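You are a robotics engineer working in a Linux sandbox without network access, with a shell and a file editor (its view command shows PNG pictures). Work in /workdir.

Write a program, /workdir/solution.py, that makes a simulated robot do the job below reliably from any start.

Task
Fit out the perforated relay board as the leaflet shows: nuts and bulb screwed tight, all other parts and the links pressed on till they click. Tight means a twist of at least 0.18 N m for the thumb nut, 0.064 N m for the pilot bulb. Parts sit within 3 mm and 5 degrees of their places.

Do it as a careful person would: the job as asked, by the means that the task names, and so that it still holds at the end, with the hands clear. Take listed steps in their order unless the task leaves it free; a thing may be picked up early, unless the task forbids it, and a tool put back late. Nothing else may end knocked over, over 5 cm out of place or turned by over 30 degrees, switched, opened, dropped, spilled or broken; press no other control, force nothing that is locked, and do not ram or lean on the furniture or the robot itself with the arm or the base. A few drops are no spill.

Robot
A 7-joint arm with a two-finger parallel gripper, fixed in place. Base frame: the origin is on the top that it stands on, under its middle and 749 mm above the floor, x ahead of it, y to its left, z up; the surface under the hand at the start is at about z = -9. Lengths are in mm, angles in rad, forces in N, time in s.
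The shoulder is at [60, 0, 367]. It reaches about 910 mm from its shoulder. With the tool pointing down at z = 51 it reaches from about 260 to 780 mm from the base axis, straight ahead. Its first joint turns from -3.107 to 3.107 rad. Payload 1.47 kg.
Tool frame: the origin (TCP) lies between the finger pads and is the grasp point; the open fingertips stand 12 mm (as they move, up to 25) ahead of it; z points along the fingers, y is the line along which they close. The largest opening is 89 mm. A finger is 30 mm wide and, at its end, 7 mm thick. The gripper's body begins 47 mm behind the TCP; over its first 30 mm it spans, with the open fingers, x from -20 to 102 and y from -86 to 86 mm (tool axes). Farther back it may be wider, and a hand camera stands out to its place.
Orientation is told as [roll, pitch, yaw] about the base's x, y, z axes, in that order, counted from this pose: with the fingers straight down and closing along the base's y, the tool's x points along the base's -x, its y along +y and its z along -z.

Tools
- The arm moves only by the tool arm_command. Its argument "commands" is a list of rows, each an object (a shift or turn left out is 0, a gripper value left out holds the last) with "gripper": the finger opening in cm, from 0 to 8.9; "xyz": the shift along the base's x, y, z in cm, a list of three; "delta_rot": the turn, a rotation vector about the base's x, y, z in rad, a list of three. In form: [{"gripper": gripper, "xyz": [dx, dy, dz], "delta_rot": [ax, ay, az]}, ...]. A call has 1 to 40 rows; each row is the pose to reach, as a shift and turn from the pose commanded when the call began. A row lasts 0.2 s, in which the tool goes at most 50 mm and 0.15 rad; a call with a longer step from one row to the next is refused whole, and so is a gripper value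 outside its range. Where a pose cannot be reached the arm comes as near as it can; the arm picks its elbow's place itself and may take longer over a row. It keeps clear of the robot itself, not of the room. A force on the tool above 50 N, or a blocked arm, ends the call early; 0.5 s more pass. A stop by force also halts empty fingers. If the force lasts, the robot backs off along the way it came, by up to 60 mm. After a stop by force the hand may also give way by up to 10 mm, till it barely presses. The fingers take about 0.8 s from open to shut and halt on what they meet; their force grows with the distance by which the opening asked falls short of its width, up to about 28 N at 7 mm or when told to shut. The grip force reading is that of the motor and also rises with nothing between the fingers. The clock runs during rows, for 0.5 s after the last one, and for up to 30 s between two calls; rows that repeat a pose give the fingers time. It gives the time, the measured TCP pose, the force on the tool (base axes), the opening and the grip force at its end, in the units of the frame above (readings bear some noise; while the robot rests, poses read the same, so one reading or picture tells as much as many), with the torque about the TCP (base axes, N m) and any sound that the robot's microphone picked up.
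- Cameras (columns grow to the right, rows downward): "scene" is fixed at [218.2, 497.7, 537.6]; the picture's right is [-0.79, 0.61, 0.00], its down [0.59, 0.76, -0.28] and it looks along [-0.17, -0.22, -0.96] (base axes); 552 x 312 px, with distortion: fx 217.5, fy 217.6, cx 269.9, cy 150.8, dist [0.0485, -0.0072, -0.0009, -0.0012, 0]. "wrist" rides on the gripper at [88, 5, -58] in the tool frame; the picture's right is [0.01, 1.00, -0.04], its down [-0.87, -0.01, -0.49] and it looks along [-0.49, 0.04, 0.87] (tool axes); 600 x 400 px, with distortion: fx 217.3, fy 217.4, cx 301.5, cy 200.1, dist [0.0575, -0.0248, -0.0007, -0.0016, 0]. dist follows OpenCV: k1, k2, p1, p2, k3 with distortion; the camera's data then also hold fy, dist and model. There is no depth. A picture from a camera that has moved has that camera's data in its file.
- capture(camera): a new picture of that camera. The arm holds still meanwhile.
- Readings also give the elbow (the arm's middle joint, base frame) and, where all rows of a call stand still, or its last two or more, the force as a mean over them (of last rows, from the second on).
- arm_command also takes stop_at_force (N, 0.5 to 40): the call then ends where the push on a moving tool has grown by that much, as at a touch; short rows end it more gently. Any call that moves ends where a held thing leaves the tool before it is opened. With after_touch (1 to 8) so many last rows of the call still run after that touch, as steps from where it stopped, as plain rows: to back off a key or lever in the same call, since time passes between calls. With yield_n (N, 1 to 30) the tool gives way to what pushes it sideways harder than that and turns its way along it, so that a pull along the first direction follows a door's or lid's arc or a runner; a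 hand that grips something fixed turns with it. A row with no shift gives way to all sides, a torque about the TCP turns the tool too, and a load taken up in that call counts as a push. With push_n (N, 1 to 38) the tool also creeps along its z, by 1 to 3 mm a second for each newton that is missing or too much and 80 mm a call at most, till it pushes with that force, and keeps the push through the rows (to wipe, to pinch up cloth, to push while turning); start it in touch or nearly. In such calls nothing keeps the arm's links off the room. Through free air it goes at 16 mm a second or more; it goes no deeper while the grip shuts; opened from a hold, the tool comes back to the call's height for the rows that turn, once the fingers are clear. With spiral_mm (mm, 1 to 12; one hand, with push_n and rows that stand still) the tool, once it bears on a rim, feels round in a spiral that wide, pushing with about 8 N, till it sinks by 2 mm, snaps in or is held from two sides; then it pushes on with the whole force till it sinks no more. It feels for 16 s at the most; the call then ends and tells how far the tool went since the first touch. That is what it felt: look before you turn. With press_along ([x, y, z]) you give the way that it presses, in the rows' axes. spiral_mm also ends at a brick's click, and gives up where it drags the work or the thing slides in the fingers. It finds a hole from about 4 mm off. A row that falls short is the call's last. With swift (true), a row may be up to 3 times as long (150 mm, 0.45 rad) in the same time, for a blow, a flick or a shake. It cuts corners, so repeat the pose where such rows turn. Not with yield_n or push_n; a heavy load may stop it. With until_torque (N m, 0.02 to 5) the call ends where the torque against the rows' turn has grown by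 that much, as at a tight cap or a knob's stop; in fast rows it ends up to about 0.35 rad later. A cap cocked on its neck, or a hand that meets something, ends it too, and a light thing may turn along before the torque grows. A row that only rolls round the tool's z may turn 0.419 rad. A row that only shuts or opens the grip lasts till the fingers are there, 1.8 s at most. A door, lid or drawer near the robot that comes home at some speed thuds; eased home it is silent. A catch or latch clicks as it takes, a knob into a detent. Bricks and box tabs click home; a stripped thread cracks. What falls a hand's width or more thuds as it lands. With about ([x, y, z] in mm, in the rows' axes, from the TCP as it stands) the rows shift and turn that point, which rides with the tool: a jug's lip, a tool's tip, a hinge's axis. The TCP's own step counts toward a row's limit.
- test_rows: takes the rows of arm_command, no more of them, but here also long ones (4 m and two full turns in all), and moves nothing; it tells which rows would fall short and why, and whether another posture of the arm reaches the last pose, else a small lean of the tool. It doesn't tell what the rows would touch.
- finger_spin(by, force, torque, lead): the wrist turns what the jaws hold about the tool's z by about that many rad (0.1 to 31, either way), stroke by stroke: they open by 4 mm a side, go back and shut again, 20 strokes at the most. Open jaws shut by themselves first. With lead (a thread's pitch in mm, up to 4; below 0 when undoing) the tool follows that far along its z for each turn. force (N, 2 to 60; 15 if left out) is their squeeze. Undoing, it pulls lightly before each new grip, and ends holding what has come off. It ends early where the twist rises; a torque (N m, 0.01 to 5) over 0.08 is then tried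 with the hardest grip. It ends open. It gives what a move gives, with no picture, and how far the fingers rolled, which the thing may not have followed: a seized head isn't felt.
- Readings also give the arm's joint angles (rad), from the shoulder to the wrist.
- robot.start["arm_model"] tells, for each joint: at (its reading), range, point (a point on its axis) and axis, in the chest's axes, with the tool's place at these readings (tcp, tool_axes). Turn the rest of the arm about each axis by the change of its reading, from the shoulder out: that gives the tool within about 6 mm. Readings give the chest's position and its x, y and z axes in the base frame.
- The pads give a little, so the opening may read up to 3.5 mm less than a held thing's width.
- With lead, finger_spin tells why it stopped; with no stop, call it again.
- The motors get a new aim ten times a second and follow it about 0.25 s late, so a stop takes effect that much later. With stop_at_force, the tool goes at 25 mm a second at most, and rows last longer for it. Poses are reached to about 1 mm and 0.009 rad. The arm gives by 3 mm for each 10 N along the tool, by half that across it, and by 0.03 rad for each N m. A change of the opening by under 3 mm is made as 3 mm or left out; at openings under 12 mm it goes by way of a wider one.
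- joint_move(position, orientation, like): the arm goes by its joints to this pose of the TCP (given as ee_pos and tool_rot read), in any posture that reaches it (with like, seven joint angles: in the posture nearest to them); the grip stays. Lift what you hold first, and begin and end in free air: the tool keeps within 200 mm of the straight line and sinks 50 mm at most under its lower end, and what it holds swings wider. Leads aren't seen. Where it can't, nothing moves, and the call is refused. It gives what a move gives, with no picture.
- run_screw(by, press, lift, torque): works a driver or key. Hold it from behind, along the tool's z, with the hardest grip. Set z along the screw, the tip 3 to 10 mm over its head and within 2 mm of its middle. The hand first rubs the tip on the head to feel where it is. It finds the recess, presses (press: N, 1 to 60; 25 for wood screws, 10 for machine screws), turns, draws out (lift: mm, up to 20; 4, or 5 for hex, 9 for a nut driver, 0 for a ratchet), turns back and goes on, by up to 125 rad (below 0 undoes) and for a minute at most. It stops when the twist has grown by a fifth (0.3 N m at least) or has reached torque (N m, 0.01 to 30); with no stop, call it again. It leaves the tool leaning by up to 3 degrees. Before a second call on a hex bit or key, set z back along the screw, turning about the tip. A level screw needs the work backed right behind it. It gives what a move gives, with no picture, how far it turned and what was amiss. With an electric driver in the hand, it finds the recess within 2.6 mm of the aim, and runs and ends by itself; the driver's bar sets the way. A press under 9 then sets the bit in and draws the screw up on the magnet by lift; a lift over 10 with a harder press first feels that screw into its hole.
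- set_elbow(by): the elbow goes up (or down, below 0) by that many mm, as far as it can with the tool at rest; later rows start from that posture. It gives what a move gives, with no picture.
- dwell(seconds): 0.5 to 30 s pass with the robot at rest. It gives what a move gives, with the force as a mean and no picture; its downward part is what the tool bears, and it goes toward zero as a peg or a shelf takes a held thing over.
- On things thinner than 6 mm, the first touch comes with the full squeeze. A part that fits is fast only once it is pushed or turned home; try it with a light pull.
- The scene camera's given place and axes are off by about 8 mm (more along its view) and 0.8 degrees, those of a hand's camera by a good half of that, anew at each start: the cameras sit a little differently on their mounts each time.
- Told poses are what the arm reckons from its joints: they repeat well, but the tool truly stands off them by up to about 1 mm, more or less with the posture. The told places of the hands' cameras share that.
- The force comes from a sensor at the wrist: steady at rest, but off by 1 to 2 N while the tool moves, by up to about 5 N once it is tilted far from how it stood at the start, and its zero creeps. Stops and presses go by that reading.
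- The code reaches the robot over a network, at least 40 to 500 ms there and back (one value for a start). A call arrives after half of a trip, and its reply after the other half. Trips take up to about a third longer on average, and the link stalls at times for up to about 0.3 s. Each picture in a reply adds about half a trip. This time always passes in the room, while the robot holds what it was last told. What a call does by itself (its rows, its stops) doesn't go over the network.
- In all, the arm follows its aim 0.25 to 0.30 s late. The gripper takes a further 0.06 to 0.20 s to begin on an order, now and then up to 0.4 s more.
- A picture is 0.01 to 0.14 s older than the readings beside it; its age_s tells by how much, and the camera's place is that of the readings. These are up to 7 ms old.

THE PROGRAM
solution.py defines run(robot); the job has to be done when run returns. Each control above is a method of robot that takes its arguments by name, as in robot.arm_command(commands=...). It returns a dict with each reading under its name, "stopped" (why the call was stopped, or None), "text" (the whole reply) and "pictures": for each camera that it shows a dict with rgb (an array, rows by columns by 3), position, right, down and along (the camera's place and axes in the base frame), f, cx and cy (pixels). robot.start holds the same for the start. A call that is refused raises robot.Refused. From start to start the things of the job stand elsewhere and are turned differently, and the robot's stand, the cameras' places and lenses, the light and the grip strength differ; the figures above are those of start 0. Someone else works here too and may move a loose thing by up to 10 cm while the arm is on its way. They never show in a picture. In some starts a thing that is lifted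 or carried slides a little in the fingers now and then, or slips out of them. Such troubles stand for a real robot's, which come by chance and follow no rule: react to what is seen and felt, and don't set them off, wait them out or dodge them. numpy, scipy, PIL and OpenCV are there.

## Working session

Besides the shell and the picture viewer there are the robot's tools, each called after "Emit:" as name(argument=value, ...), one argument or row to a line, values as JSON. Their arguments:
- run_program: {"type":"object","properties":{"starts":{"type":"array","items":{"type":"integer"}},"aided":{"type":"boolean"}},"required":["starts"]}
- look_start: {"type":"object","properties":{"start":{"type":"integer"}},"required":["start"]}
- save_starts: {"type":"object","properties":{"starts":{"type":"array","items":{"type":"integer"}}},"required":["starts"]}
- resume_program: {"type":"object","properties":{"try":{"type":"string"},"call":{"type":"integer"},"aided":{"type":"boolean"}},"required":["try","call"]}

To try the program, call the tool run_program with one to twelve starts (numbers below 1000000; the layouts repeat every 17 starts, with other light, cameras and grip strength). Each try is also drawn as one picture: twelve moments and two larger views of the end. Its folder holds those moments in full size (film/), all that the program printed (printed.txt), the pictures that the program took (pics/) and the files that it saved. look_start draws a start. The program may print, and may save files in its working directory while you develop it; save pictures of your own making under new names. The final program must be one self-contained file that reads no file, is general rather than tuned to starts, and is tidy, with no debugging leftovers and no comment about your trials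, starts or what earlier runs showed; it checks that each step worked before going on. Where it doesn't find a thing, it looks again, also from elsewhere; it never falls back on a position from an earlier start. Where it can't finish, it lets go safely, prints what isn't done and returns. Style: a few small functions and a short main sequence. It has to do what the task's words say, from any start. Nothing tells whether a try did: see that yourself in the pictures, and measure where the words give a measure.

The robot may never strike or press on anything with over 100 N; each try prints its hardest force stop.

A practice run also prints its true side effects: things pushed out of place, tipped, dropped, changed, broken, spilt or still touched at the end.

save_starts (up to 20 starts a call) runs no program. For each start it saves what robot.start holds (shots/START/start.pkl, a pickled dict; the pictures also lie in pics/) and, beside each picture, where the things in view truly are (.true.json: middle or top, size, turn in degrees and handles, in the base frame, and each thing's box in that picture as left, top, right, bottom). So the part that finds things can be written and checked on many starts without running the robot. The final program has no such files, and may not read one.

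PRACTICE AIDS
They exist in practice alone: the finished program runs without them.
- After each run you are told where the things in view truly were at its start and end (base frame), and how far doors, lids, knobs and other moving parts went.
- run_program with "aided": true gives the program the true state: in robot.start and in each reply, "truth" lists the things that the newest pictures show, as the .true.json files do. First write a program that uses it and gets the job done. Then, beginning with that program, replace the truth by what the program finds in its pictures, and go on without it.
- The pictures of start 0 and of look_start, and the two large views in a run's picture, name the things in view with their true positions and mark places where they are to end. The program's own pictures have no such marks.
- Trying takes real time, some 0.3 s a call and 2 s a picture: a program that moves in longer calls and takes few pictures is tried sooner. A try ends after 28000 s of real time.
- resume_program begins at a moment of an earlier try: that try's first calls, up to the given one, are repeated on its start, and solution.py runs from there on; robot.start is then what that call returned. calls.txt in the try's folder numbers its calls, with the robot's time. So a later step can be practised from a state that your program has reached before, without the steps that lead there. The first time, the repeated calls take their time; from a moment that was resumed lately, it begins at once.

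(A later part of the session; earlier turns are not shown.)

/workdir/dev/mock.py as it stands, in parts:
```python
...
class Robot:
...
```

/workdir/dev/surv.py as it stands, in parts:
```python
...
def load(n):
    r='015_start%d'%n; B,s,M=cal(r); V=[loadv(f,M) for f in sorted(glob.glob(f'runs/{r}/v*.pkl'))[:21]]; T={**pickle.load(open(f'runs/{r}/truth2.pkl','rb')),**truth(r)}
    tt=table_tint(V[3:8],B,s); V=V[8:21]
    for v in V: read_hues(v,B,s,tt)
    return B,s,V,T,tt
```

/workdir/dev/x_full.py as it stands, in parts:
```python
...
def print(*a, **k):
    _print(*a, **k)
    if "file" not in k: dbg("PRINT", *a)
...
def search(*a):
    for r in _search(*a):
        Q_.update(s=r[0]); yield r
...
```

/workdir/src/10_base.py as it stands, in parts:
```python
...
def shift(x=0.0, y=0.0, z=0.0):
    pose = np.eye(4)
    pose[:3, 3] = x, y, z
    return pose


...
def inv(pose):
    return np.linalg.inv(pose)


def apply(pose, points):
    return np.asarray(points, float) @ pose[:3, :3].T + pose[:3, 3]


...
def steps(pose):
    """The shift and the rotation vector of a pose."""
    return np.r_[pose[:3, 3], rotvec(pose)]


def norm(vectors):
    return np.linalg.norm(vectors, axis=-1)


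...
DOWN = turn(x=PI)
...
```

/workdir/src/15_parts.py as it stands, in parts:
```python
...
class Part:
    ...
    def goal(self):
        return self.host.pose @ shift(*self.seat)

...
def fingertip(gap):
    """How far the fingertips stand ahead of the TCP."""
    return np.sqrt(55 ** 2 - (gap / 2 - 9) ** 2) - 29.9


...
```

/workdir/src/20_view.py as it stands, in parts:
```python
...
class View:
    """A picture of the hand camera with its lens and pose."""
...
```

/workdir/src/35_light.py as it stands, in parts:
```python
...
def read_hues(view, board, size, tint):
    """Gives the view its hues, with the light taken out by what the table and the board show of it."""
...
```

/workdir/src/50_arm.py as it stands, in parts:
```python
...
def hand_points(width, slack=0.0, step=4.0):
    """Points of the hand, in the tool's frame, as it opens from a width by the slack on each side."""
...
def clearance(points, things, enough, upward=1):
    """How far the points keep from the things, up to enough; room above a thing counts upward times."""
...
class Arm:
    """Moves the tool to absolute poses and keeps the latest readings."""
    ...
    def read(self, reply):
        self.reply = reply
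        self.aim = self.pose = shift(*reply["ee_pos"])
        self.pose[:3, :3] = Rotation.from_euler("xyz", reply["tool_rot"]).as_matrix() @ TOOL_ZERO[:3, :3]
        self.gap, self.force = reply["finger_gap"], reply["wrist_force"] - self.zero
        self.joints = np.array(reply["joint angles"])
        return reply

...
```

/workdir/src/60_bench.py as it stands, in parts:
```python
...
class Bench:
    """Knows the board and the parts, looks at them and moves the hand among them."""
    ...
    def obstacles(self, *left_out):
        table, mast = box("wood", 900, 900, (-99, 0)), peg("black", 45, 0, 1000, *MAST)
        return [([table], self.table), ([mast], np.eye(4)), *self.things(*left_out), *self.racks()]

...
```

View /workdir/runs/019_start53/film.png

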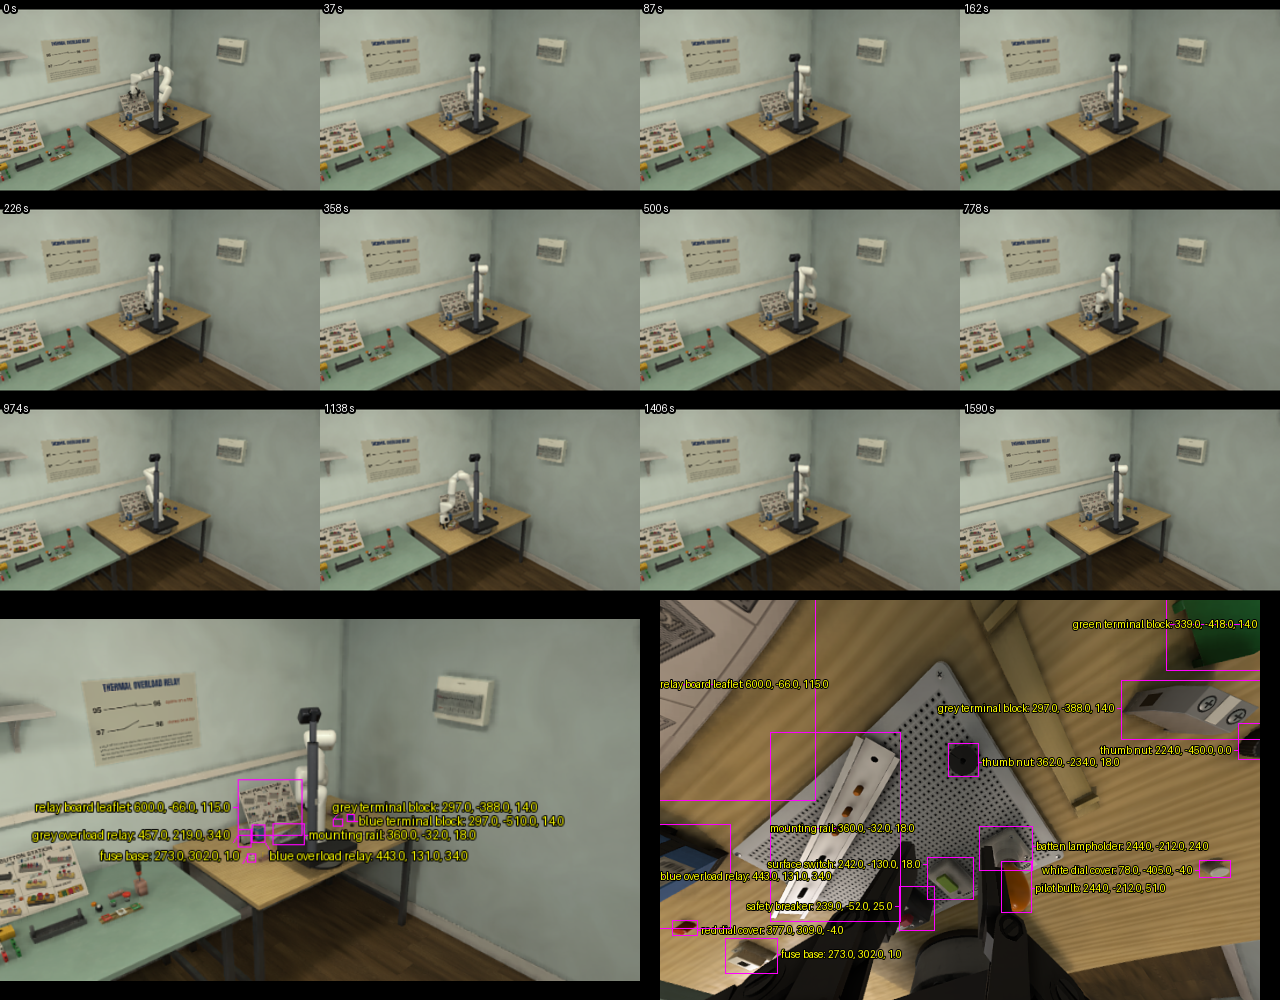

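```bash
cd /workdir
cat > tmp/u3.py <<'E'
import re,glob,numpy as np
D=[]
for f in glob.glob('runs/019_*/log.txt'):
    L=[l for l in open(f) if not l.startswith('   #')]
    for a,b in zip(L,L[1:]):
        if 'joint_m' in b and ' -> ' in a:
            g=lambda l:[np.array(x.split(),float) for x in re.search(r'-> \[([^]]*)\].* J \[([^]]*)\]',l).groups()]
            (p,j),(q,k)=g(a),g(b); D.append((abs(j-k).max(),np.linalg.norm(p-q),float(b.split()[2])-float(a.split()[2])))
D=np.array(D)
for lo,hi in zip([0,.05,.15,.25,.45,.75,1.05,1.5],[.05,.15,.25,.45,.75,1.05,1.5,2]):
    d=D[(D[:,0]>=lo)&(D[:,0]<hi)]; print(lo,hi,len(d),np.percentile(d[:,2],[5,25,50]).round(2),d[:,1].max().round())
E
python3 tmp/u3.py; cat > dev/st.py <<'E'
# exec this: bench(run, call) rebuilds a Bench from a saved state
import pickle,os,numpy as np,sys,glob,re,time
exec(open('/workdir/dev/mock.py').read().split("os.makedirs")[0])
exec(''.join(open(f).read() for f in sorted(glob.glob('/workdir/src/*.py'))))
np.set_printoptions(precision=2,suppress=True,linewidth=200)
def states(run): return [(int(c),n) for n,c in re.findall(r'===== (.*) call (\d+)',open('/workdir/runs/%s/log.txt'%run).read())]
def bench_at(run,call):
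    s=pickle.load(open('/workdir/runs/%s/state%04d.pkl'%(run,call),'rb')); arm=Arm(Robot(0)); arm.mount=s['mount']
    b=Bench(arm,s['board'],s['size'],s['tint'])
    for p,d in zip(b.parts,s['parts']): p.__dict__.update(d)
    b.by={p.name:p for p in b.parts}; return b
def view_at(b,run,call):
    d=pickle.load(open('/workdir/runs/%s/v%04d.pkl'%(run,call),'rb')); p=dict(d['picture']); p['rgb']=cv2.imdecode(p['rgb'],-1)
    v=View(p,d['tool'],d['gap'],b.arm.mount); v.truth=d['truth']; v.call=call; read_hues(v,b.board.pose,b.size,b.tint); return v
def calls(run,a,z): return [c for c in sorted(int(f[-8:-4]) for f in glob.glob('/workdir/runs/%s/v*.pkl'%run)) if a<=c<=z]
E
cat > tmp/u4.py <<'E'
exec(open('dev/st.py').read())
b=bench_at('019_start61',83); p=b.by['rail']; print(steps(inv(b.table)@p.pose))
for x in (0,30,-30):
  for d in (5.3,2.6,0):
    t=p.pose@shift(x,0,7*b.size)@DOWN@shift(z=d-fingertip(37))
    print(x,d,[(i,round(c,1)) for i,th in enumerate(b.obstacles(p)) if (c:=clearance(apply(t,hand_points(37,7)),[th],6,4))<6],[(i,round(c,1)) for i,th in enumerate(b.obstacles(p)) if (c:=clearance(apply(p.goal@inv(p.pose)@t,hand_points(37,2.5)),[th],4,4))<4])
E
python3 tmp/u4.py
```

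```text
0 0.05 10 [0.8  0.83 0.9 ] 19.0
0.05 0.15 29 [0.9 0.9 1. ] 31.0
0.15 0.25 8 [1.1  1.18 1.25] 140.0
0.25 0.45 73 [1.26 1.4  1.5 ] 263.0
0.45 0.75 403 [1.4 1.6 1.7] 410.0
0.75 1.05 332 [1.7 1.8 1.9] 453.0
1.05 1.5 134 [2.1 2.2 2.3] 487.0
1.5 2 285 [2.5 2.7 2.9] 377.0
[205.99  13.64  11.83  -0.03  -0.03   1.62]
0 5.3 [(4, 0)] []
0 2.6 [(4, 0)] []
0 0 [] []
30 5.3 [(4, 0), (10, np.float64(4.4))] []
30 2.6 [(4, 0), (10, np.float64(4.5))] []
30 0 [(10, np.float64(4.6))] []
-30 5.3 [(4, 0)] []
-30 2.6 [(4, 0)] []
-30 0 [] []
```

```bash
cd /workdir && wc -l src/*.py && cat src/10_base.py src/15_parts.py
```

```text
   91 src/10_base.py
  183 src/15_parts.py
   92 src/20_view.py
   62 src/30_fit.py
   66 src/35_light.py
   61 src/37_find.py
  233 src/50_arm.py
  106 src/55_board.py
  161 src/60_bench.py
   66 src/70_plan.py
  194 src/80_work.py
 1315 total
"""Fits out the relay practice board as its leaflet shows, using the hand camera, touch and sound.

Lengths are in mm, angles in rad, forces in N; poses are 4x4 matrices in the robot's base frame.
"""
import re
from dataclasses import dataclass, field
from functools import cached_property, lru_cache
from itertools import permutations, product

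import cv2
import numpy as np
from scipy import ndimage
from scipy.optimize import least_squares
from scipy.spatial import ConvexHull
from scipy.spatial.transform import Rotation

PI = np.pi


class Trouble(Exception):
    """A step did not work."""


# ---------------------------------------------------------------- geometry

def shift(x=0.0, y=0.0, z=0.0):
    pose = np.eye(4)
    pose[:3, 3] = x, y, z
    return pose


def turn(x=0.0, y=0.0, z=0.0):
    pose = np.eye(4)
    pose[:3, :3] = cv2.Rodrigues(np.array([x, y, z], float))[0]
    return pose


def nudge(step):
    """The pose made of a shift and a rotation vector."""
    return shift(*step[:3]) @ turn(*step[3:6])


def inv(pose):
    return np.linalg.inv(pose)


def apply(pose, points):
    return np.asarray(points, float) @ pose[:3, :3].T + pose[:3, 3]


def rotvec(pose):
    return Rotation.from_matrix(pose[:3, :3]).as_rotvec()


def steps(pose):
    """The shift and the rotation vector of a pose."""
    return np.r_[pose[:3, 3], rotvec(pose)]


def norm(vectors):
    return np.linalg.norm(vectors, axis=-1)


def unit(vectors):
    return vectors / np.maximum(norm(vectors), 1e-9)[..., None]


def wrap(angle):
    return (angle + PI) % (2 * PI) - PI


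def heading(pose):
    """The direction of a pose's x axis, seen from above."""
    return np.arctan2(pose[1, 0], pose[0, 0])


def tilt(pose):
    return np.arccos(np.clip(pose[2, 2], -1, 1))


def grid(*axes):
    return np.stack(np.meshgrid(*axes, indexing="ij"), -1).astype(float)


def best_of(pairs):
    """The pair with the highest score."""
    return max(pairs, key=lambda pair: pair[0])


DOWN = turn(x=PI)
TOOL_ZERO = turn(y=PI)


# ---------------------------------------------------------------- the parts, at their nominal size

COLOURS = {  # red, green and blue where the board's grey reads 100
    "grey": (96, 95, 91), "steel": (104, 104, 102), "slate": (87, 85, 82), "black": (36, 35, 33),
    "cream": (131, 127, 119), "white": (140, 138, 132), "sky": (52, 76, 106), "blue": (40, 52, 92),
    "green": (45, 78, 43), "lime": (109, 133, 69), "yellow": (130, 103, 30), "orange": (135, 72, 27),
    "red": (114, 39, 33), "brown": (85, 50, 39), "brass": (80, 62, 32), "bronze": (38, 21, 7), "copper": (82, 57, 40),
    "wood": (82, 63, 44)}
SIDES = (-1, 1)
BOARD = (165, 120, 16)  # half its length, half its width, its height


class Solid:
    """A convex body of one colour."""

    def __init__(self, colour, corners):
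        self.colour, self.corners = colour, np.reshape(corners, (-1, 3)).astype(float)
        self.planes = np.unique(ConvexHull(self.corners).equations.round(4), axis=0)

    def hit(self, origins, rays):
        """How far each ray goes to the solid (inf if it misses), and the normal there."""
        slopes = rays @ self.planes[:, :3].T + 1e-9
        lengths = -(origins @ self.planes[:, :3].T + self.planes[:, 3]) / slopes
        entries = np.where(slopes < 0, lengths, 0)
        entry, leave = entries.max(-1), np.where(slopes > 0, lengths, np.inf).min(-1)
        return np.where(entry < leave, entry, np.inf), self.planes[entries.argmax(-1), :3]


def corners_of(solids):
    return np.vstack([solid.corners for solid in solids])


def box(colour, *spans, bevel=0):
    """A box from its three spans; a single number is half of a centred span."""
    corners = np.array(list(product(*(span if np.ndim(span) else (-span, span) for span in spans))))
    return Solid(colour, corners - bevel * np.sign(corners - corners.mean(0)) * (1 - np.eye(3))[:, None])


def spun(colour, outline, x=0, y=0):
    """A body of revolution from pairs of radius and height."""
    return Solid(colour, [(x + r * np.cos(a), y + r * np.sin(a), z) for r, z in outline for a in np.arange(20) * PI / 10])


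def peg(colour, radius, low, high, x=0, y=0):
    return spun(colour, [(radius, low), (radius, high)], x, y)


def relay(colour):
    return [box(colour, 22.6, (-11.5, 31), (57, 80)), box(colour, 22.6, (0, 31), (11, 57)), box("black", 22.6, 29.5, (0, 11)),
            box(colour, 22.6, (-30.8, -17), (11, 41.5)), box("black", 22.5, (-17, 0), (11, 57)),
            box("grey", 22.6, (1.5, 22.5), (77, 80.8)), box("grey", 22.6, (22.4, 31), (77, 82.7)),
            peg("blue", 5, 80, 85, -13.2, 11.7), peg("red", 2.8, 80, 82.5, .5, 11), peg("green", 3.3, 80, 84, 13, 8),
            box("black", (6, 19.7), (14.6, 22.4), (80, 81.1)),
            *(peg(ring, radius, z, z + rise, x, y) for ring, radius, rise in (("orange", 3.6, .8), ("black", 1.4, .9))
              for xs, y, z in (((-15.7, -5.2, 5.2, 15.7), -5.3, 80), ((-16, 0, 16), -24.4, 41.5)) for x in xs),
            *(box("copper", (x - 1, x + 1), (31, 46), (64.3, 66.3)) for x in (-12, 1.3, 14.5))]


def block(colour, label):
    body = [(x, side * y, z) for x in (-7.5, 7.5) for side in SIDES for y, z in ((24, 7), (24, 30), (17.2, 44))]
    return [Solid(colour, body), box(colour, 7.5, (18.5, 24), (0, 7)), box(colour, 7.5, (-24, -18.5), (0, 7)),
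            box(label, 7, 4.1, (43, 44.2)), *(peg("steel", 3.8, 43, 44.5, 0, y) for y in (-10.5, 10.5))]


def cover(colour):
    return [spun(colour, [(8.1, 0), (8.1, 10), (7.1, 11)])]


def link(colour, half):
    bend = [shift(z=34.8 - half) @ turn(y=-a) for a in np.linspace(0, PI, 7)]
    ring = [(half + 2.1 * np.cos(a), 2.1 * np.sin(a), 0) for a in np.arange(8) * PI / 4]
    rings = [apply(pose, ring) for pose in [shift(z=10), *bend, shift(z=10) @ turn(y=PI)]]
    return [*(Solid(colour, pair) for pair in zip(rings, rings[1:])), *(peg("copper", 1.3, 0, 10, x) for x in (-half, half))]


RAIL = [box("steel", 150, 13.5, (0, 1)),
        *(box("steel", 150, (side * 12.5, side * y), (z, 7.5)) for side in SIDES for y, z in ((13.5, 0), (17.5, 6.5))),
        *(peg("black", 2.7, 1, 13.5, x) for x in (-84, -14)), *(peg("orange", 2.7, 1, 13.5, x) for x in (40, 70, 100))]
NUT = [peg("black", 12.6, 8, 17.7), peg("brass", 6.7, 0, 8)]
FUSE_BASE = [box("cream", 12.7, 27.8, (0, 10.6), bevel=.8), box("brass", 7.3, 7.2, (10, 12)),
             *(box("cream", 12.5, (side * 7.2, side * 20.7), (9, 20.8)) for side in SIDES),
             *(box("cream", (side * 7.3, side * 12.5), 8, (9, 20.8)) for side in SIDES),
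             *(peg("steel", 2.8, 10, 12, 0, y) for y in (-23.7, 23.7))]
BREAKER = [box("black", 16.5, 33, (0, 26.2), bevel=2), box("red", 6.7, (-13.4, -2.7), (26, 34.6)),
           box("white", 13.1, (3.5, 11.6), (26, 26.6)), *(peg("steel", 3, 26, 27, x, y) for x in (-8, 8) for y in (-25, 25))]
SWITCH = [box("cream", 17.4, 26, (0, 16.7), bevel=2.5), box("lime", 6.9, (-8.7, 19.1), (16, 21.4)),
          peg("steel", 2.4, 16, 18, 0, -17.7)]
LAMPHOLDER = [box("cream", 23, 23, (0, 11.3), bevel=3.3), spun("cream", [(20, 11), (12, 18)]), peg("cream", 12.5, 17, 31.3),
              peg("bronze", 7.4, 31, 31.4), *(peg("steel", 2.6, 10, 11.8, x, y) for x in (-17, 17) for y in (-17, 17))]
BULB = [spun("orange", [(6.2, 19.8), (11.3, 29), (13.8, 37), (14.1, 44), (13.2, 51), (9.9, 56.5), (4, 60)]),
        peg("steel", 6.2, 0, 20)]
CARRIER = [box("brown", 9.8, 17.9, (9, 24.7), bevel=.8), box("white", 4.2, 8.3, (24, 24.9)), peg("brass", 5, 0, 9)]
ROUND = 24
X, Y = 0, PI / 2
LEAN, PUSH = 9, 38  # the forces that ease a part onto its seat, and that press it home


@dataclass(eq=False)
class Part:
    """One part of the kit. Its frame stands under it, and is turned like its host's once it is in place."""
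    name: str
    solids: list
    folds: int = 1  # how many turns about its z look alike
    grips: list = ()  # each: the way to close along, the width, the point to hold and how far the fingertips go past it
    host: "Part" = None
    seat: tuple = (0, 0, 0)  # its place in the host's frame
    entry: tuple = (0, 0)  # heights over the seat: where it meets the host's rim, and below which it has gone in
    rack: tuple = (0, 0, 0, 0)  # what it is laid out on: half the length and width, the height, and that of its foot
    thread: tuple = None  # the torque to reach and the lead
    clicks: bool = True
    forces: tuple = (LEAN, PUSH)  # to use while it is held
    spot: tuple = None  # where the fingertips may press on it, told like a grip; if None, on the middle of its top
    pose: np.ndarray = None
    rack_pose: np.ndarray = None
    mounted: bool = False
    done: bool = False
    failed_grasps: list = field(default_factory=list)

    def resize(self, size):
        grips = self.spot or (X, 0, (0, 0, self.corners[:, 2].max()), 0), *self.grips
        self.spot, *self.grips = [(axis, *(np.multiply(length, size) for length in lengths)) for axis, *lengths in grips]
        self.solids = [Solid(solid.colour, solid.corners * size) for solid in self.solids]
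        self.seat, self.entry, self.rack = (np.multiply(lengths, size) for lengths in (self.seat, self.entry, self.rack))
        return self

    @property
    def goal(self):
        return self.host.pose @ shift(*self.seat)

    @property
    def corners(self):
        return corners_of(self.solids)

    def alike(self, pose):
        """The poses that cannot be told from this one."""
        return [pose @ turn(z=2 * PI * k / self.folds) for k in range(self.folds)]


def kit(size):
    """The board, and after it the parts in the leaflet's order."""
    board = Part("board", [box("grey", *BOARD[:2], (-BOARD[2], 0)), *(peg("steel", 3, 0, 14, x, 52) for x in (-135, 135))])
    rail = Part("rail", RAIL, 1, [(Y, 35, (x, 0, 7), 5.3) for x in (0, 30, -30, 60, -60)], board, (0, 52, 0), (14, 5),
                rack=(120, 13, 10, 11.5), clicks=False)
    nuts = [Part(f"{side} nut", NUT, ROUND, [(X, 25.2, (0, 0, 14), 4.5)], board, (x, 52, 1), (12, 8.5),
                 thread=(0.27, 0.7), clicks=False) for side, x in (("left", -135), ("right", 135))]
    relays = [Part(f"{name} relay", relay(colour), 1, [(X, 45.2, (0, 0, 60), 15)], rail, (x, 0, 1), (12.5, 10),
                   spot=(Y, 0, (0, -6, 81), 0)) for name, colour, x in (("grey", "grey", -84), ("blue", "sky", -14))]
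    blocks = [Part(f"{name} block", block(colour, label), 2, [(Y, 48, (0, 0, 25), 8), (X, 15, (0, 0, 36), 16)], rail,
                   (x, 0, 1), (7.5, 4.8))
              for name, colour, label, x in (("grey", "slate", "white", 40), ("blue", "blue", "white", 70),
                                             ("green", "green", "yellow", 100))]
    covers = [Part(f"{colour} cover", cover(colour), ROUND, [(X, 16.2, (0, 0, 7), 3.5)], host, (-13.2, 11.6, 80.5), (4.5, 2),
                   forces=(LEAN, 0)) for colour, host in zip(("red", "white"), relays)]
    links = [Part(f"{colour} link", link(colour, half), 2, [(X, 2 * half + 4.2, (0, 0, 25), 8), (Y, 4.2, (0, 0, 28), 6)],
                  host, seat, (10.5, 5.5), rack=(24, 12, 21, 9))
             for colour, half, host, seat in zip(("blue", "yellow", "red", "green"), (5.2, 5.2, 8, 8), relays * 2,
                                                 [(0, -5.3, 72)] * 2 + [(-8, -24.4, 33.5), (8, -24.4, 33.5)])]
    front = [Part(name, solids, folds, grips, board, (x, -62, 0), (8, 5.5), spot=(X, gap, (0, 0, top), 0))
             for name, solids, folds, grips, x, gap, top in (
                 ("fuse base", FUSE_BASE, 2, [(X, 25.4, (0, 0, 15), 10), (Y, 55.6, (0, 0, 6), 4)], -118, 0, 20.8),
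                 ("breaker", BREAKER, 1, [(X, 33, (0, 0, 19), 12), (Y, 66, (0, 0, 19), 12)], -46, 20, 26.6),
                 ("switch", SWITCH, 1, [(X, 34.8, (0, 0, 10), 7), (Y, 52, (0, 0, 10), 7)], 30, 20, 16.7),
                 ("lampholder", LAMPHOLDER, 4, [(k * PI / 8, 25, (0, 0, 25), 7) for k in (0, 2, 1, 3)], 110, 35, 13.5))]
    bulb = Part("bulb", BULB, ROUND, [(X, 28.2, (0, 0, 40), 10)], front[3], (0, 0, 13.5), (18, 9),
                rack=(26, 26, 19, 4), thread=(0.1, 3.0), clicks=False)
    carrier = Part("fuse carrier", CARRIER, 2, [(X, 19.6, (0, 0, 19), 6), (Y, 35.8, (0, 0, 19), 6)], front[0],
                   (0, 0, 12.3), (9.7, 6.5), rack=(26, 26, 19, 11), forces=(22, PUSH))
    return [part.resize(size) for part in (board, rail, *nuts, *relays, *blocks, *covers, *links, *front, bulb, carrier)]


def fingertip(gap):
    """How far the fingertips stand ahead of the TCP."""
    return np.sqrt(55 ** 2 - (gap / 2 - 9) ** 2) - 29.9


def hand(gap):
    """The spans of the boxes that make up the hand's half on the tool's +y side."""
    side, tip = gap / 2, fingertip(gap)
    return np.array([[(-15, 15), (side, side + 8), (-60, tip)], [(-19, 19), (side, side + 17), (-60, tip - 36)],
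                     [(-19, 19), (side, side + 34), (-60, tip - 48)], [(-20, 20), (-1, side + 50), (-90, -47)],
                     [(0, 104), (-1, 40), (-110, -47)], [(-48, 48), (-1, 55), (-280, -77)]])
```

```bash
cd /workdir && cat src/50_arm.py src/70_plan.py
```

```text
# ---------------------------------------------------------------- the arm

SHOULDER, MAST = np.array([60.0, 0.0]), np.array([-112.0, 172.0])
STAND = [box("black", (-165, 139), (-132, 218), (62, 116)), peg("black", 117, -20, 12), peg("black", 100, 0, 62)], np.eye(4)
WRIST = (0, 0, -247)  # in the tool's frame
LEVERS = np.array([500, 500, 500, 450, 250, 250, 120])  # about how far each joint moves the hand for a rad
GIVE = np.array([0.25, 0.25, 0.38])  # how far the tool gives way for each newton
OPEN, RELEASE = 88.0, 2.5  # the widest opening, and how far each finger goes back to let go


def azimuth(point):
    return np.arctan2(*(point[:2] - SHOULDER)[::-1])


def within(point, inset=0.0):
    """The point, moved that far inside the range of the upright tool."""
    radius = np.clip(norm(point[:2] - SHOULDER), 205 + inset, 745 - inset)
    side = min(azimuth(point), 1.8 - inset / radius)
    return np.r_[SHOULDER + radius * np.array([np.cos(side), np.sin(side)]), point[2]]


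def upright(point, spin=0.0):
    """The tool pointing down at a point, its camera turned by spin from the side away from the arm."""
    return shift(*point[:3]) @ turn(z=azimuth(point) + spin) @ DOWN


def raised(pose, height):
    """The pose itself if it is that high, or else the one that is that high above it."""
    wrist, rise = apply(pose, WRIST), height - pose[2, 3]
    return shift(*(within(wrist, rise / 5) - wrist)[:2], rise) @ pose if rise > 0 else pose


def between(start, end, step=45.0, swing=0.14):
    """Poses along the straight way from start to end, one for each row."""
    way, spin = end[:3, 3] - start[:3, 3], rotvec(inv(start) @ end)
    count = int(np.ceil(max(norm(way) / step, norm(spin) / swing, 1e-6)))
    return [shift(*way * k / count) @ start @ turn(*spin * k / count) for k in range(1, count + 1)]


def path_through(stops):
    return [pose for a, b in zip(stops, stops[1:]) if not np.allclose(a, b, atol=1e-3) for pose in between(a, b)]


@lru_cache(64)
def hand_points(width, slack=0.0, step=4.0):
    """Points of the hand, in the tool's frame, as it opens from a width by the slack on each side."""
    points = []
    for spans, coarse in zip(hand(width), (1, 2, 3, 3, 3, 6)):
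        spans[1, 1] += slack
        points.append(grid(*(np.linspace(a, b, 2 + int((b - a) / step / coarse)) for a, b in spans)).reshape(-1, 3))
    return np.vstack([np.vstack(points) * [1, side, 1] for side in SIDES])


def clearance(points, things, enough, upward=1):
    """How far the points keep from the things, up to enough; room above a thing counts upward times."""
    for solids, pose in things:
        corners = apply(pose, corners_of(solids))
        near = apply(inv(pose), points[((points > corners.min(0) - enough) & (points < corners.max(0) + enough)).all(1)])
        for solid in solids if len(near) else ():
            planes = solid.planes / norm(solid.planes[:, :3] @ pose[:3, :3].T / [1, 1, upward])[:, None]
            enough = min(enough, (near @ planes[:, :3].T + planes[:, 3]).max(1).min())
            if enough <= 0:
                return 0
    return enough


class Arm:
    """Moves the tool to absolute poses and keeps the latest readings."""

    def __init__(self, robot):
        self.robot, self.model = robot, robot.start["arm_model"]
        self.chest = shift(*robot.start["chest position"])
        self.mount, self.zero = np.eye(4), np.zeros(3)
        self.owed, self.popped = 0, False  # how many clicks are yet to be heard; whether something came loose
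        self.read(robot.start)

    def read(self, reply):
        self.reply = reply
        self.aim = self.pose = shift(*reply["ee_pos"])
        self.pose[:3, :3] = Rotation.from_euler("xyz", reply["tool_rot"]).as_matrix() @ TOOL_ZERO[:3, :3]
        self.gap, self.force = reply["finger_gap"], reply["wrist_force"] - self.zero
        self.joints = np.array(reply["joint angles"])
        return reply

    def call(self, control, **arguments):
        reply = getattr(self.robot, control)(**arguments)
        sounds = "".join(re.findall("heard.*", reply["text"]))
        self.owed = max(self.owed + sounds.count("pop") - sounds.count("snap"), 0)
        self.popped = bool(self.owed) and (self.popped or "pop" in sounds)
        return self.read(reply) if "ee_pos" in reply else reply

    def rows(self, poses, gap=None, **options):
        """Runs through the poses, and notes the commanded pose that the next rows count from."""
        for first in range(0, len(poses), 40):
            start, batch = self.aim, poses[first:first + 40]
            commands = [{"xyz": ((pose - start)[:3, 3] / 10).tolist(), "delta_rot": rotvec(pose @ inv(start)).tolist(),
                         **({} if gap is None else {"gripper": float(np.clip(gap, 0, OPEN)) / 10})} for pose in batch]
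            reply = self.call("arm_command", commands=commands, **options)
            if "on the row's line" in reply["text"]:
                way = unit((batch[-1] - start)[:3, 3])
                self.aim = shift(*way * (way @ (self.pose - start)[:3, 3])) @ start
            if reply["stopped"] or "out of reach" in reply["text"] or "push_n" in options:
                break
            self.aim = batch[-1]
        return self.reply

    def move(self, pose, gap=None, step=45.0, rest=1, **options):
        return self.rows(between(self.aim, pose, step) + [pose] * rest, gap, **options)

    def grip(self):
        """Shuts the fingers, and again if a jolt has halted them."""
        for _ in range(3):
            if not self.rows([self.aim], 0)["stopped"]:
                break

    def lift(self, distance):
        return self.move(shift(z=distance) @ self.aim, step=8, rest=0)

    def lower(self, distance):
        """Goes down from free air until something is touched; forces count from here."""
        self.zero = self.zero + self.force
        return self.move(shift(z=-distance) @ self.aim, step=1, rest=0, stop_at_force=4)

    def press(self, force, done, toward=None):
        """Pushes down in small steps until done or at that force, steering against drift but yielding to side forces."""
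        line = self.aim if toward is None else toward
        for _ in range(16):
            if done() or self.force[2] > force - 1.5:
                break
            drift = np.clip((line - self.pose)[:2, 3] + GIVE[:2] * self.force[:2], -1.5, 1.5)
            aim = nudge(np.r_[0.8 * drift, -min(GIVE[2] * (force - self.force[2]), 2), 0.7 * rotvec(line @ inv(self.pose))])
            aim = shift(*self.aim[:3, 3]) @ aim @ shift(*-self.aim[:3, 3]) @ self.aim
            if self.move(aim, step=0.45, rest=0)["stopped"]:
                break
        if norm(self.force) > 3:
            self.move(shift(*(self.pose - line)[:3, 3] - 0.1 * GIVE * self.force) @ line, step=2.5)
            self.ease()

    def ease(self):
        """Gives way until the tool is all but free of load."""
        for _ in range(3):
            if norm(self.force - [0, 0, 2]) > 3:
                self.move(shift(*0.8 * GIVE * (self.force - [0, 0, 2])) @ self.aim, step=2)
                self.aim = self.pose

    def forward(self, joints):
        """The tool's pose at these joint angles, and each joint's axis and a point on it."""
        pose, axes, points = self.chest, [], []
        for angle, axis, point in zip(joints - self.model["at"], np.array(self.model["axis"]), np.array(self.model["point"])):
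            axes.append(pose[:3, :3] @ axis)
            points.append(apply(pose, point))
            pose = pose @ shift(*point) @ turn(*axis * angle) @ shift(*-point)
        tool = shift(*self.model["tcp"])
        tool[:3, :3] = np.array(self.model["tool_axes"]).T
        return pose @ tool, np.array(axes), np.array(points)

    def solve(self, pose, joints, margins=0.0):
        """The joint angles near these that reach the pose, or None."""
        low, high = (np.array(self.model["range"]) + np.outer(margins, [1, -1])).T
        for _ in range(40):
            joints = np.clip(joints, low, high)
            tool, axes, points = self.forward(joints)
            error = np.r_[(pose - tool)[:3, 3] / 300, rotvec(pose @ inv(tool))]
            if norm(error) < 1e-3:
                return joints
            slopes = np.c_[np.cross(axes, tool[:3, 3] - points) / 300, axes].T
            step = np.linalg.pinv(slopes) @ error
            slopes[:, (joints <= low) & (step < 0) | (joints >= high) & (step > 0)] = 0
            step = slopes.T @ np.linalg.solve(slopes @ slopes.T + 1e-4 * np.eye(6), error)
            joints = joints + step * min(1, 0.4 / norm(step))
        return None

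    def posture(self, pose):
        """Joint angles that reach the pose with the elbow high and the arm clear of its column and mast, or None."""
        wrist = apply(pose, WRIST)
        side = azimuth(wrist)
        seed = np.array([min(side, 1.3), 0.3, max(side - 1.3, 0), 2.2, 0, 0.6, wrap(side - heading(pose))])
        joints = self.solve(pose, seed, [.1, .1, .1, .03, .1, .1, .2]) if norm(wrist[:2] - SHOULDER) > 200 else None
        if joints is None:
            return None
        points = self.forward(joints)[2][:, :2]
        return joints if norm(np.linspace(points[1:], points[:-1]) - MAST).min() > 118 and norm(points[4] - SHOULDER) > 124 else None

    def sweep(self, start, end):
        """The tool's poses as the joints go evenly from start to end."""
        return [self.forward(joints)[0] for joints in np.linspace(start, end, 2 + int(norm((end - start) * LEVERS) / 30))]

    def swing(self, pose, joints):
        """Goes to the pose by the joints, in short legs."""
        for left in range(1 + int(norm((joints - self.joints)[:6]) / 1.4), 0, -1):
            stop = self.joints + (joints - self.joints) / left
            tool = self.forward(stop)[0] if left > 1 else pose
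            angles = Rotation.from_matrix((tool @ TOOL_ZERO)[:3, :3]).as_euler("xyz")
            try:
                self.call("joint_move", position=tool[:3, 3].tolist(), orientation=angles.tolist(), like=stop.tolist())
                self.aim = self.pose if self.reply["stopped"] else tool
            except self.robot.Refused:
                self.rows(path_through([self.aim, *self.sweep(self.joints, stop)[1:-1], tool]) + [tool])
            self.check_at(tool)

    def check_at(self, pose):
        if self.reply["stopped"] or norm((pose - self.pose)[:3, 3]) > 15:
            raise Trouble(f"the arm did not get there ({self.reply['stopped']})")

    def travel(self, pose, floor, things=(STAND,), gap=None, load=()):
        """Goes up until the hand and its load will clear the floor's height and the things, across, and down to the pose."""
        points, posture = np.vstack([hand_points(self.gap, 0, 12), *load]), self.posture(pose)
        if posture is None:
            raise Trouble("out of reach")
        for height in min(self.aim[2, 3], pose[2, 3]) + np.arange(0, 400, 15):
            start, end = raised(self.aim, height), raised(pose, height)
            first, last = self.solve(start, self.joints), self.solve(end, posture)
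            if first is not None and last is not None and all(
                    swept[:, 2].min() > floor and clearance(swept, things, 15) >= 15
                    for swept in (apply(tool, points) for tool in self.sweep(first, last))):
                break
        else:
            raise Trouble("there is no free way")
        if start is not self.aim:
            self.move(start, rest=0)
            self.check_at(start)
        self.swing(end, last)
        if end is not pose or gap is not None and abs(gap - self.gap) > 1:
            self.move(pose, gap)
            self.check_at(pose)

    def look(self):
        return View(self.call("capture", camera="wrist")["pictures"]["wrist"], self.pose, self.gap, self.mount)

    def look_from(self, pose, floor):
        self.travel(pose, floor)
        return self.look()


# ---------------------------------------------------------------- choosing a grip

@dataclass
class Hold:
    """A way to hold a part, with the tool's poses where it is taken and where it may be put."""
    part: Part
    width: float
    grasp: np.ndarray  # the tool's pose in the part's frame
    take: np.ndarray
    puts: tuple
    slack: float  # how far each finger stands off the part before it is taken

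    def points(self):
        """Points of the part's box in the tool's frame."""
        spans = zip(self.part.corners.min(0), self.part.corners.max(0))
        return apply(inv(self.grasp), grid(*(np.linspace(a, b, 2 + int((b - a) / 20)) for a, b in spans)).reshape(-1, 3))


def strain(tool):
    """How awkward a pose of the tool is for the arm."""
    return 8 * tilt(tool @ DOWN) ** 2 + (wrap(heading(tool) - azimuth(tool[:3, 3])) / 2.4) ** 4


def grasps_of(part, grips, poses):
    """The ways to hold the part with the fingers pointing downward at all the poses: least cost, cost, width and grasp."""
    for rank, (axis, width, point, depth) in enumerate(grips):
        for flip, pitch in product((0, PI)[:1 + part.folds % 2], np.radians(range(-180, 180, 6))):
            frame = shift(*point) @ turn(z=flip + axis + PI / 2) @ DOWN @ turn(y=pitch)
            leans = np.array([min(tilt(pose @ frame @ DOWN) for pose in choices) for choices in poses])
            for offset, share in product((0, 4, -4, 8, -8, 11, -11), (1, 0.5, 0)) if leans.max() < 1.25 else ():
                cost = 0.4 * rank + (offset / 10) ** 2 + 0.7 * (1 - share) ** 2
                yield cost + 8 * leans @ leans, cost, width, frame @ shift(offset, 0, share * depth - fingertip(width))


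def stance(arm, tools, width, slacks, things, limit):
    """The cheapest of these tool poses that is free and in reach: its cost, the pose and the fingers' slack."""
    best = limit, None, None
    for tool in sorted(tools, key=strain):
        if strain(tool) >= best[0]:
            break
        room, slack = best_of((clearance(apply(tool, hand_points(width, slack)), things, min(slack + 1.5, 6), 4), slack)
                              for slack in slacks)
        cost = strain(tool) + 8 / (room + 1e-9) - 8 / min(max(slacks) + 1.5, 6)
        if room > 1 and cost < best[0] and arm.posture(tool) is not None:
            best = cost, tool, slack
    return best


def plan(bench, part, grips, *goals):
    """The best hold that takes the part from where it is to each goal, or None. A goal is a choice of poses."""
    best, limit = None, 30
    things, starts = bench.obstacles(part), part.alike(part.pose)
    for least, cost, width, grasp in sorted(grasps_of(part, grips, (starts, *goals)), key=lambda way: way[0]):
        if least >= limit:
            break
        takes = [pose @ grasp for pose in starts]
        takes = [tool for tool in takes if all(abs(tool[:3, 1] @ old[:3, 1]) < 0.95 or norm((tool - old)[:3, 3]) > 6
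                                               for old in part.failed_grasps)]
        take_cost, take, slack = stance(bench.arm, takes, width, (7, 4.5, 2.5), things, limit - cost)
        cost += take_cost
        put_costs, puts, _ = zip(*(stance(bench.arm, goal @ grasp, width, (RELEASE,), things, limit - cost) for goal in goals))
        if all(tool is not None for tool in (take, *puts)) and cost + sum(put_costs) < limit:
            best, limit = Hold(part, width, grasp, take, puts, slack), cost + sum(put_costs)
    return best
```

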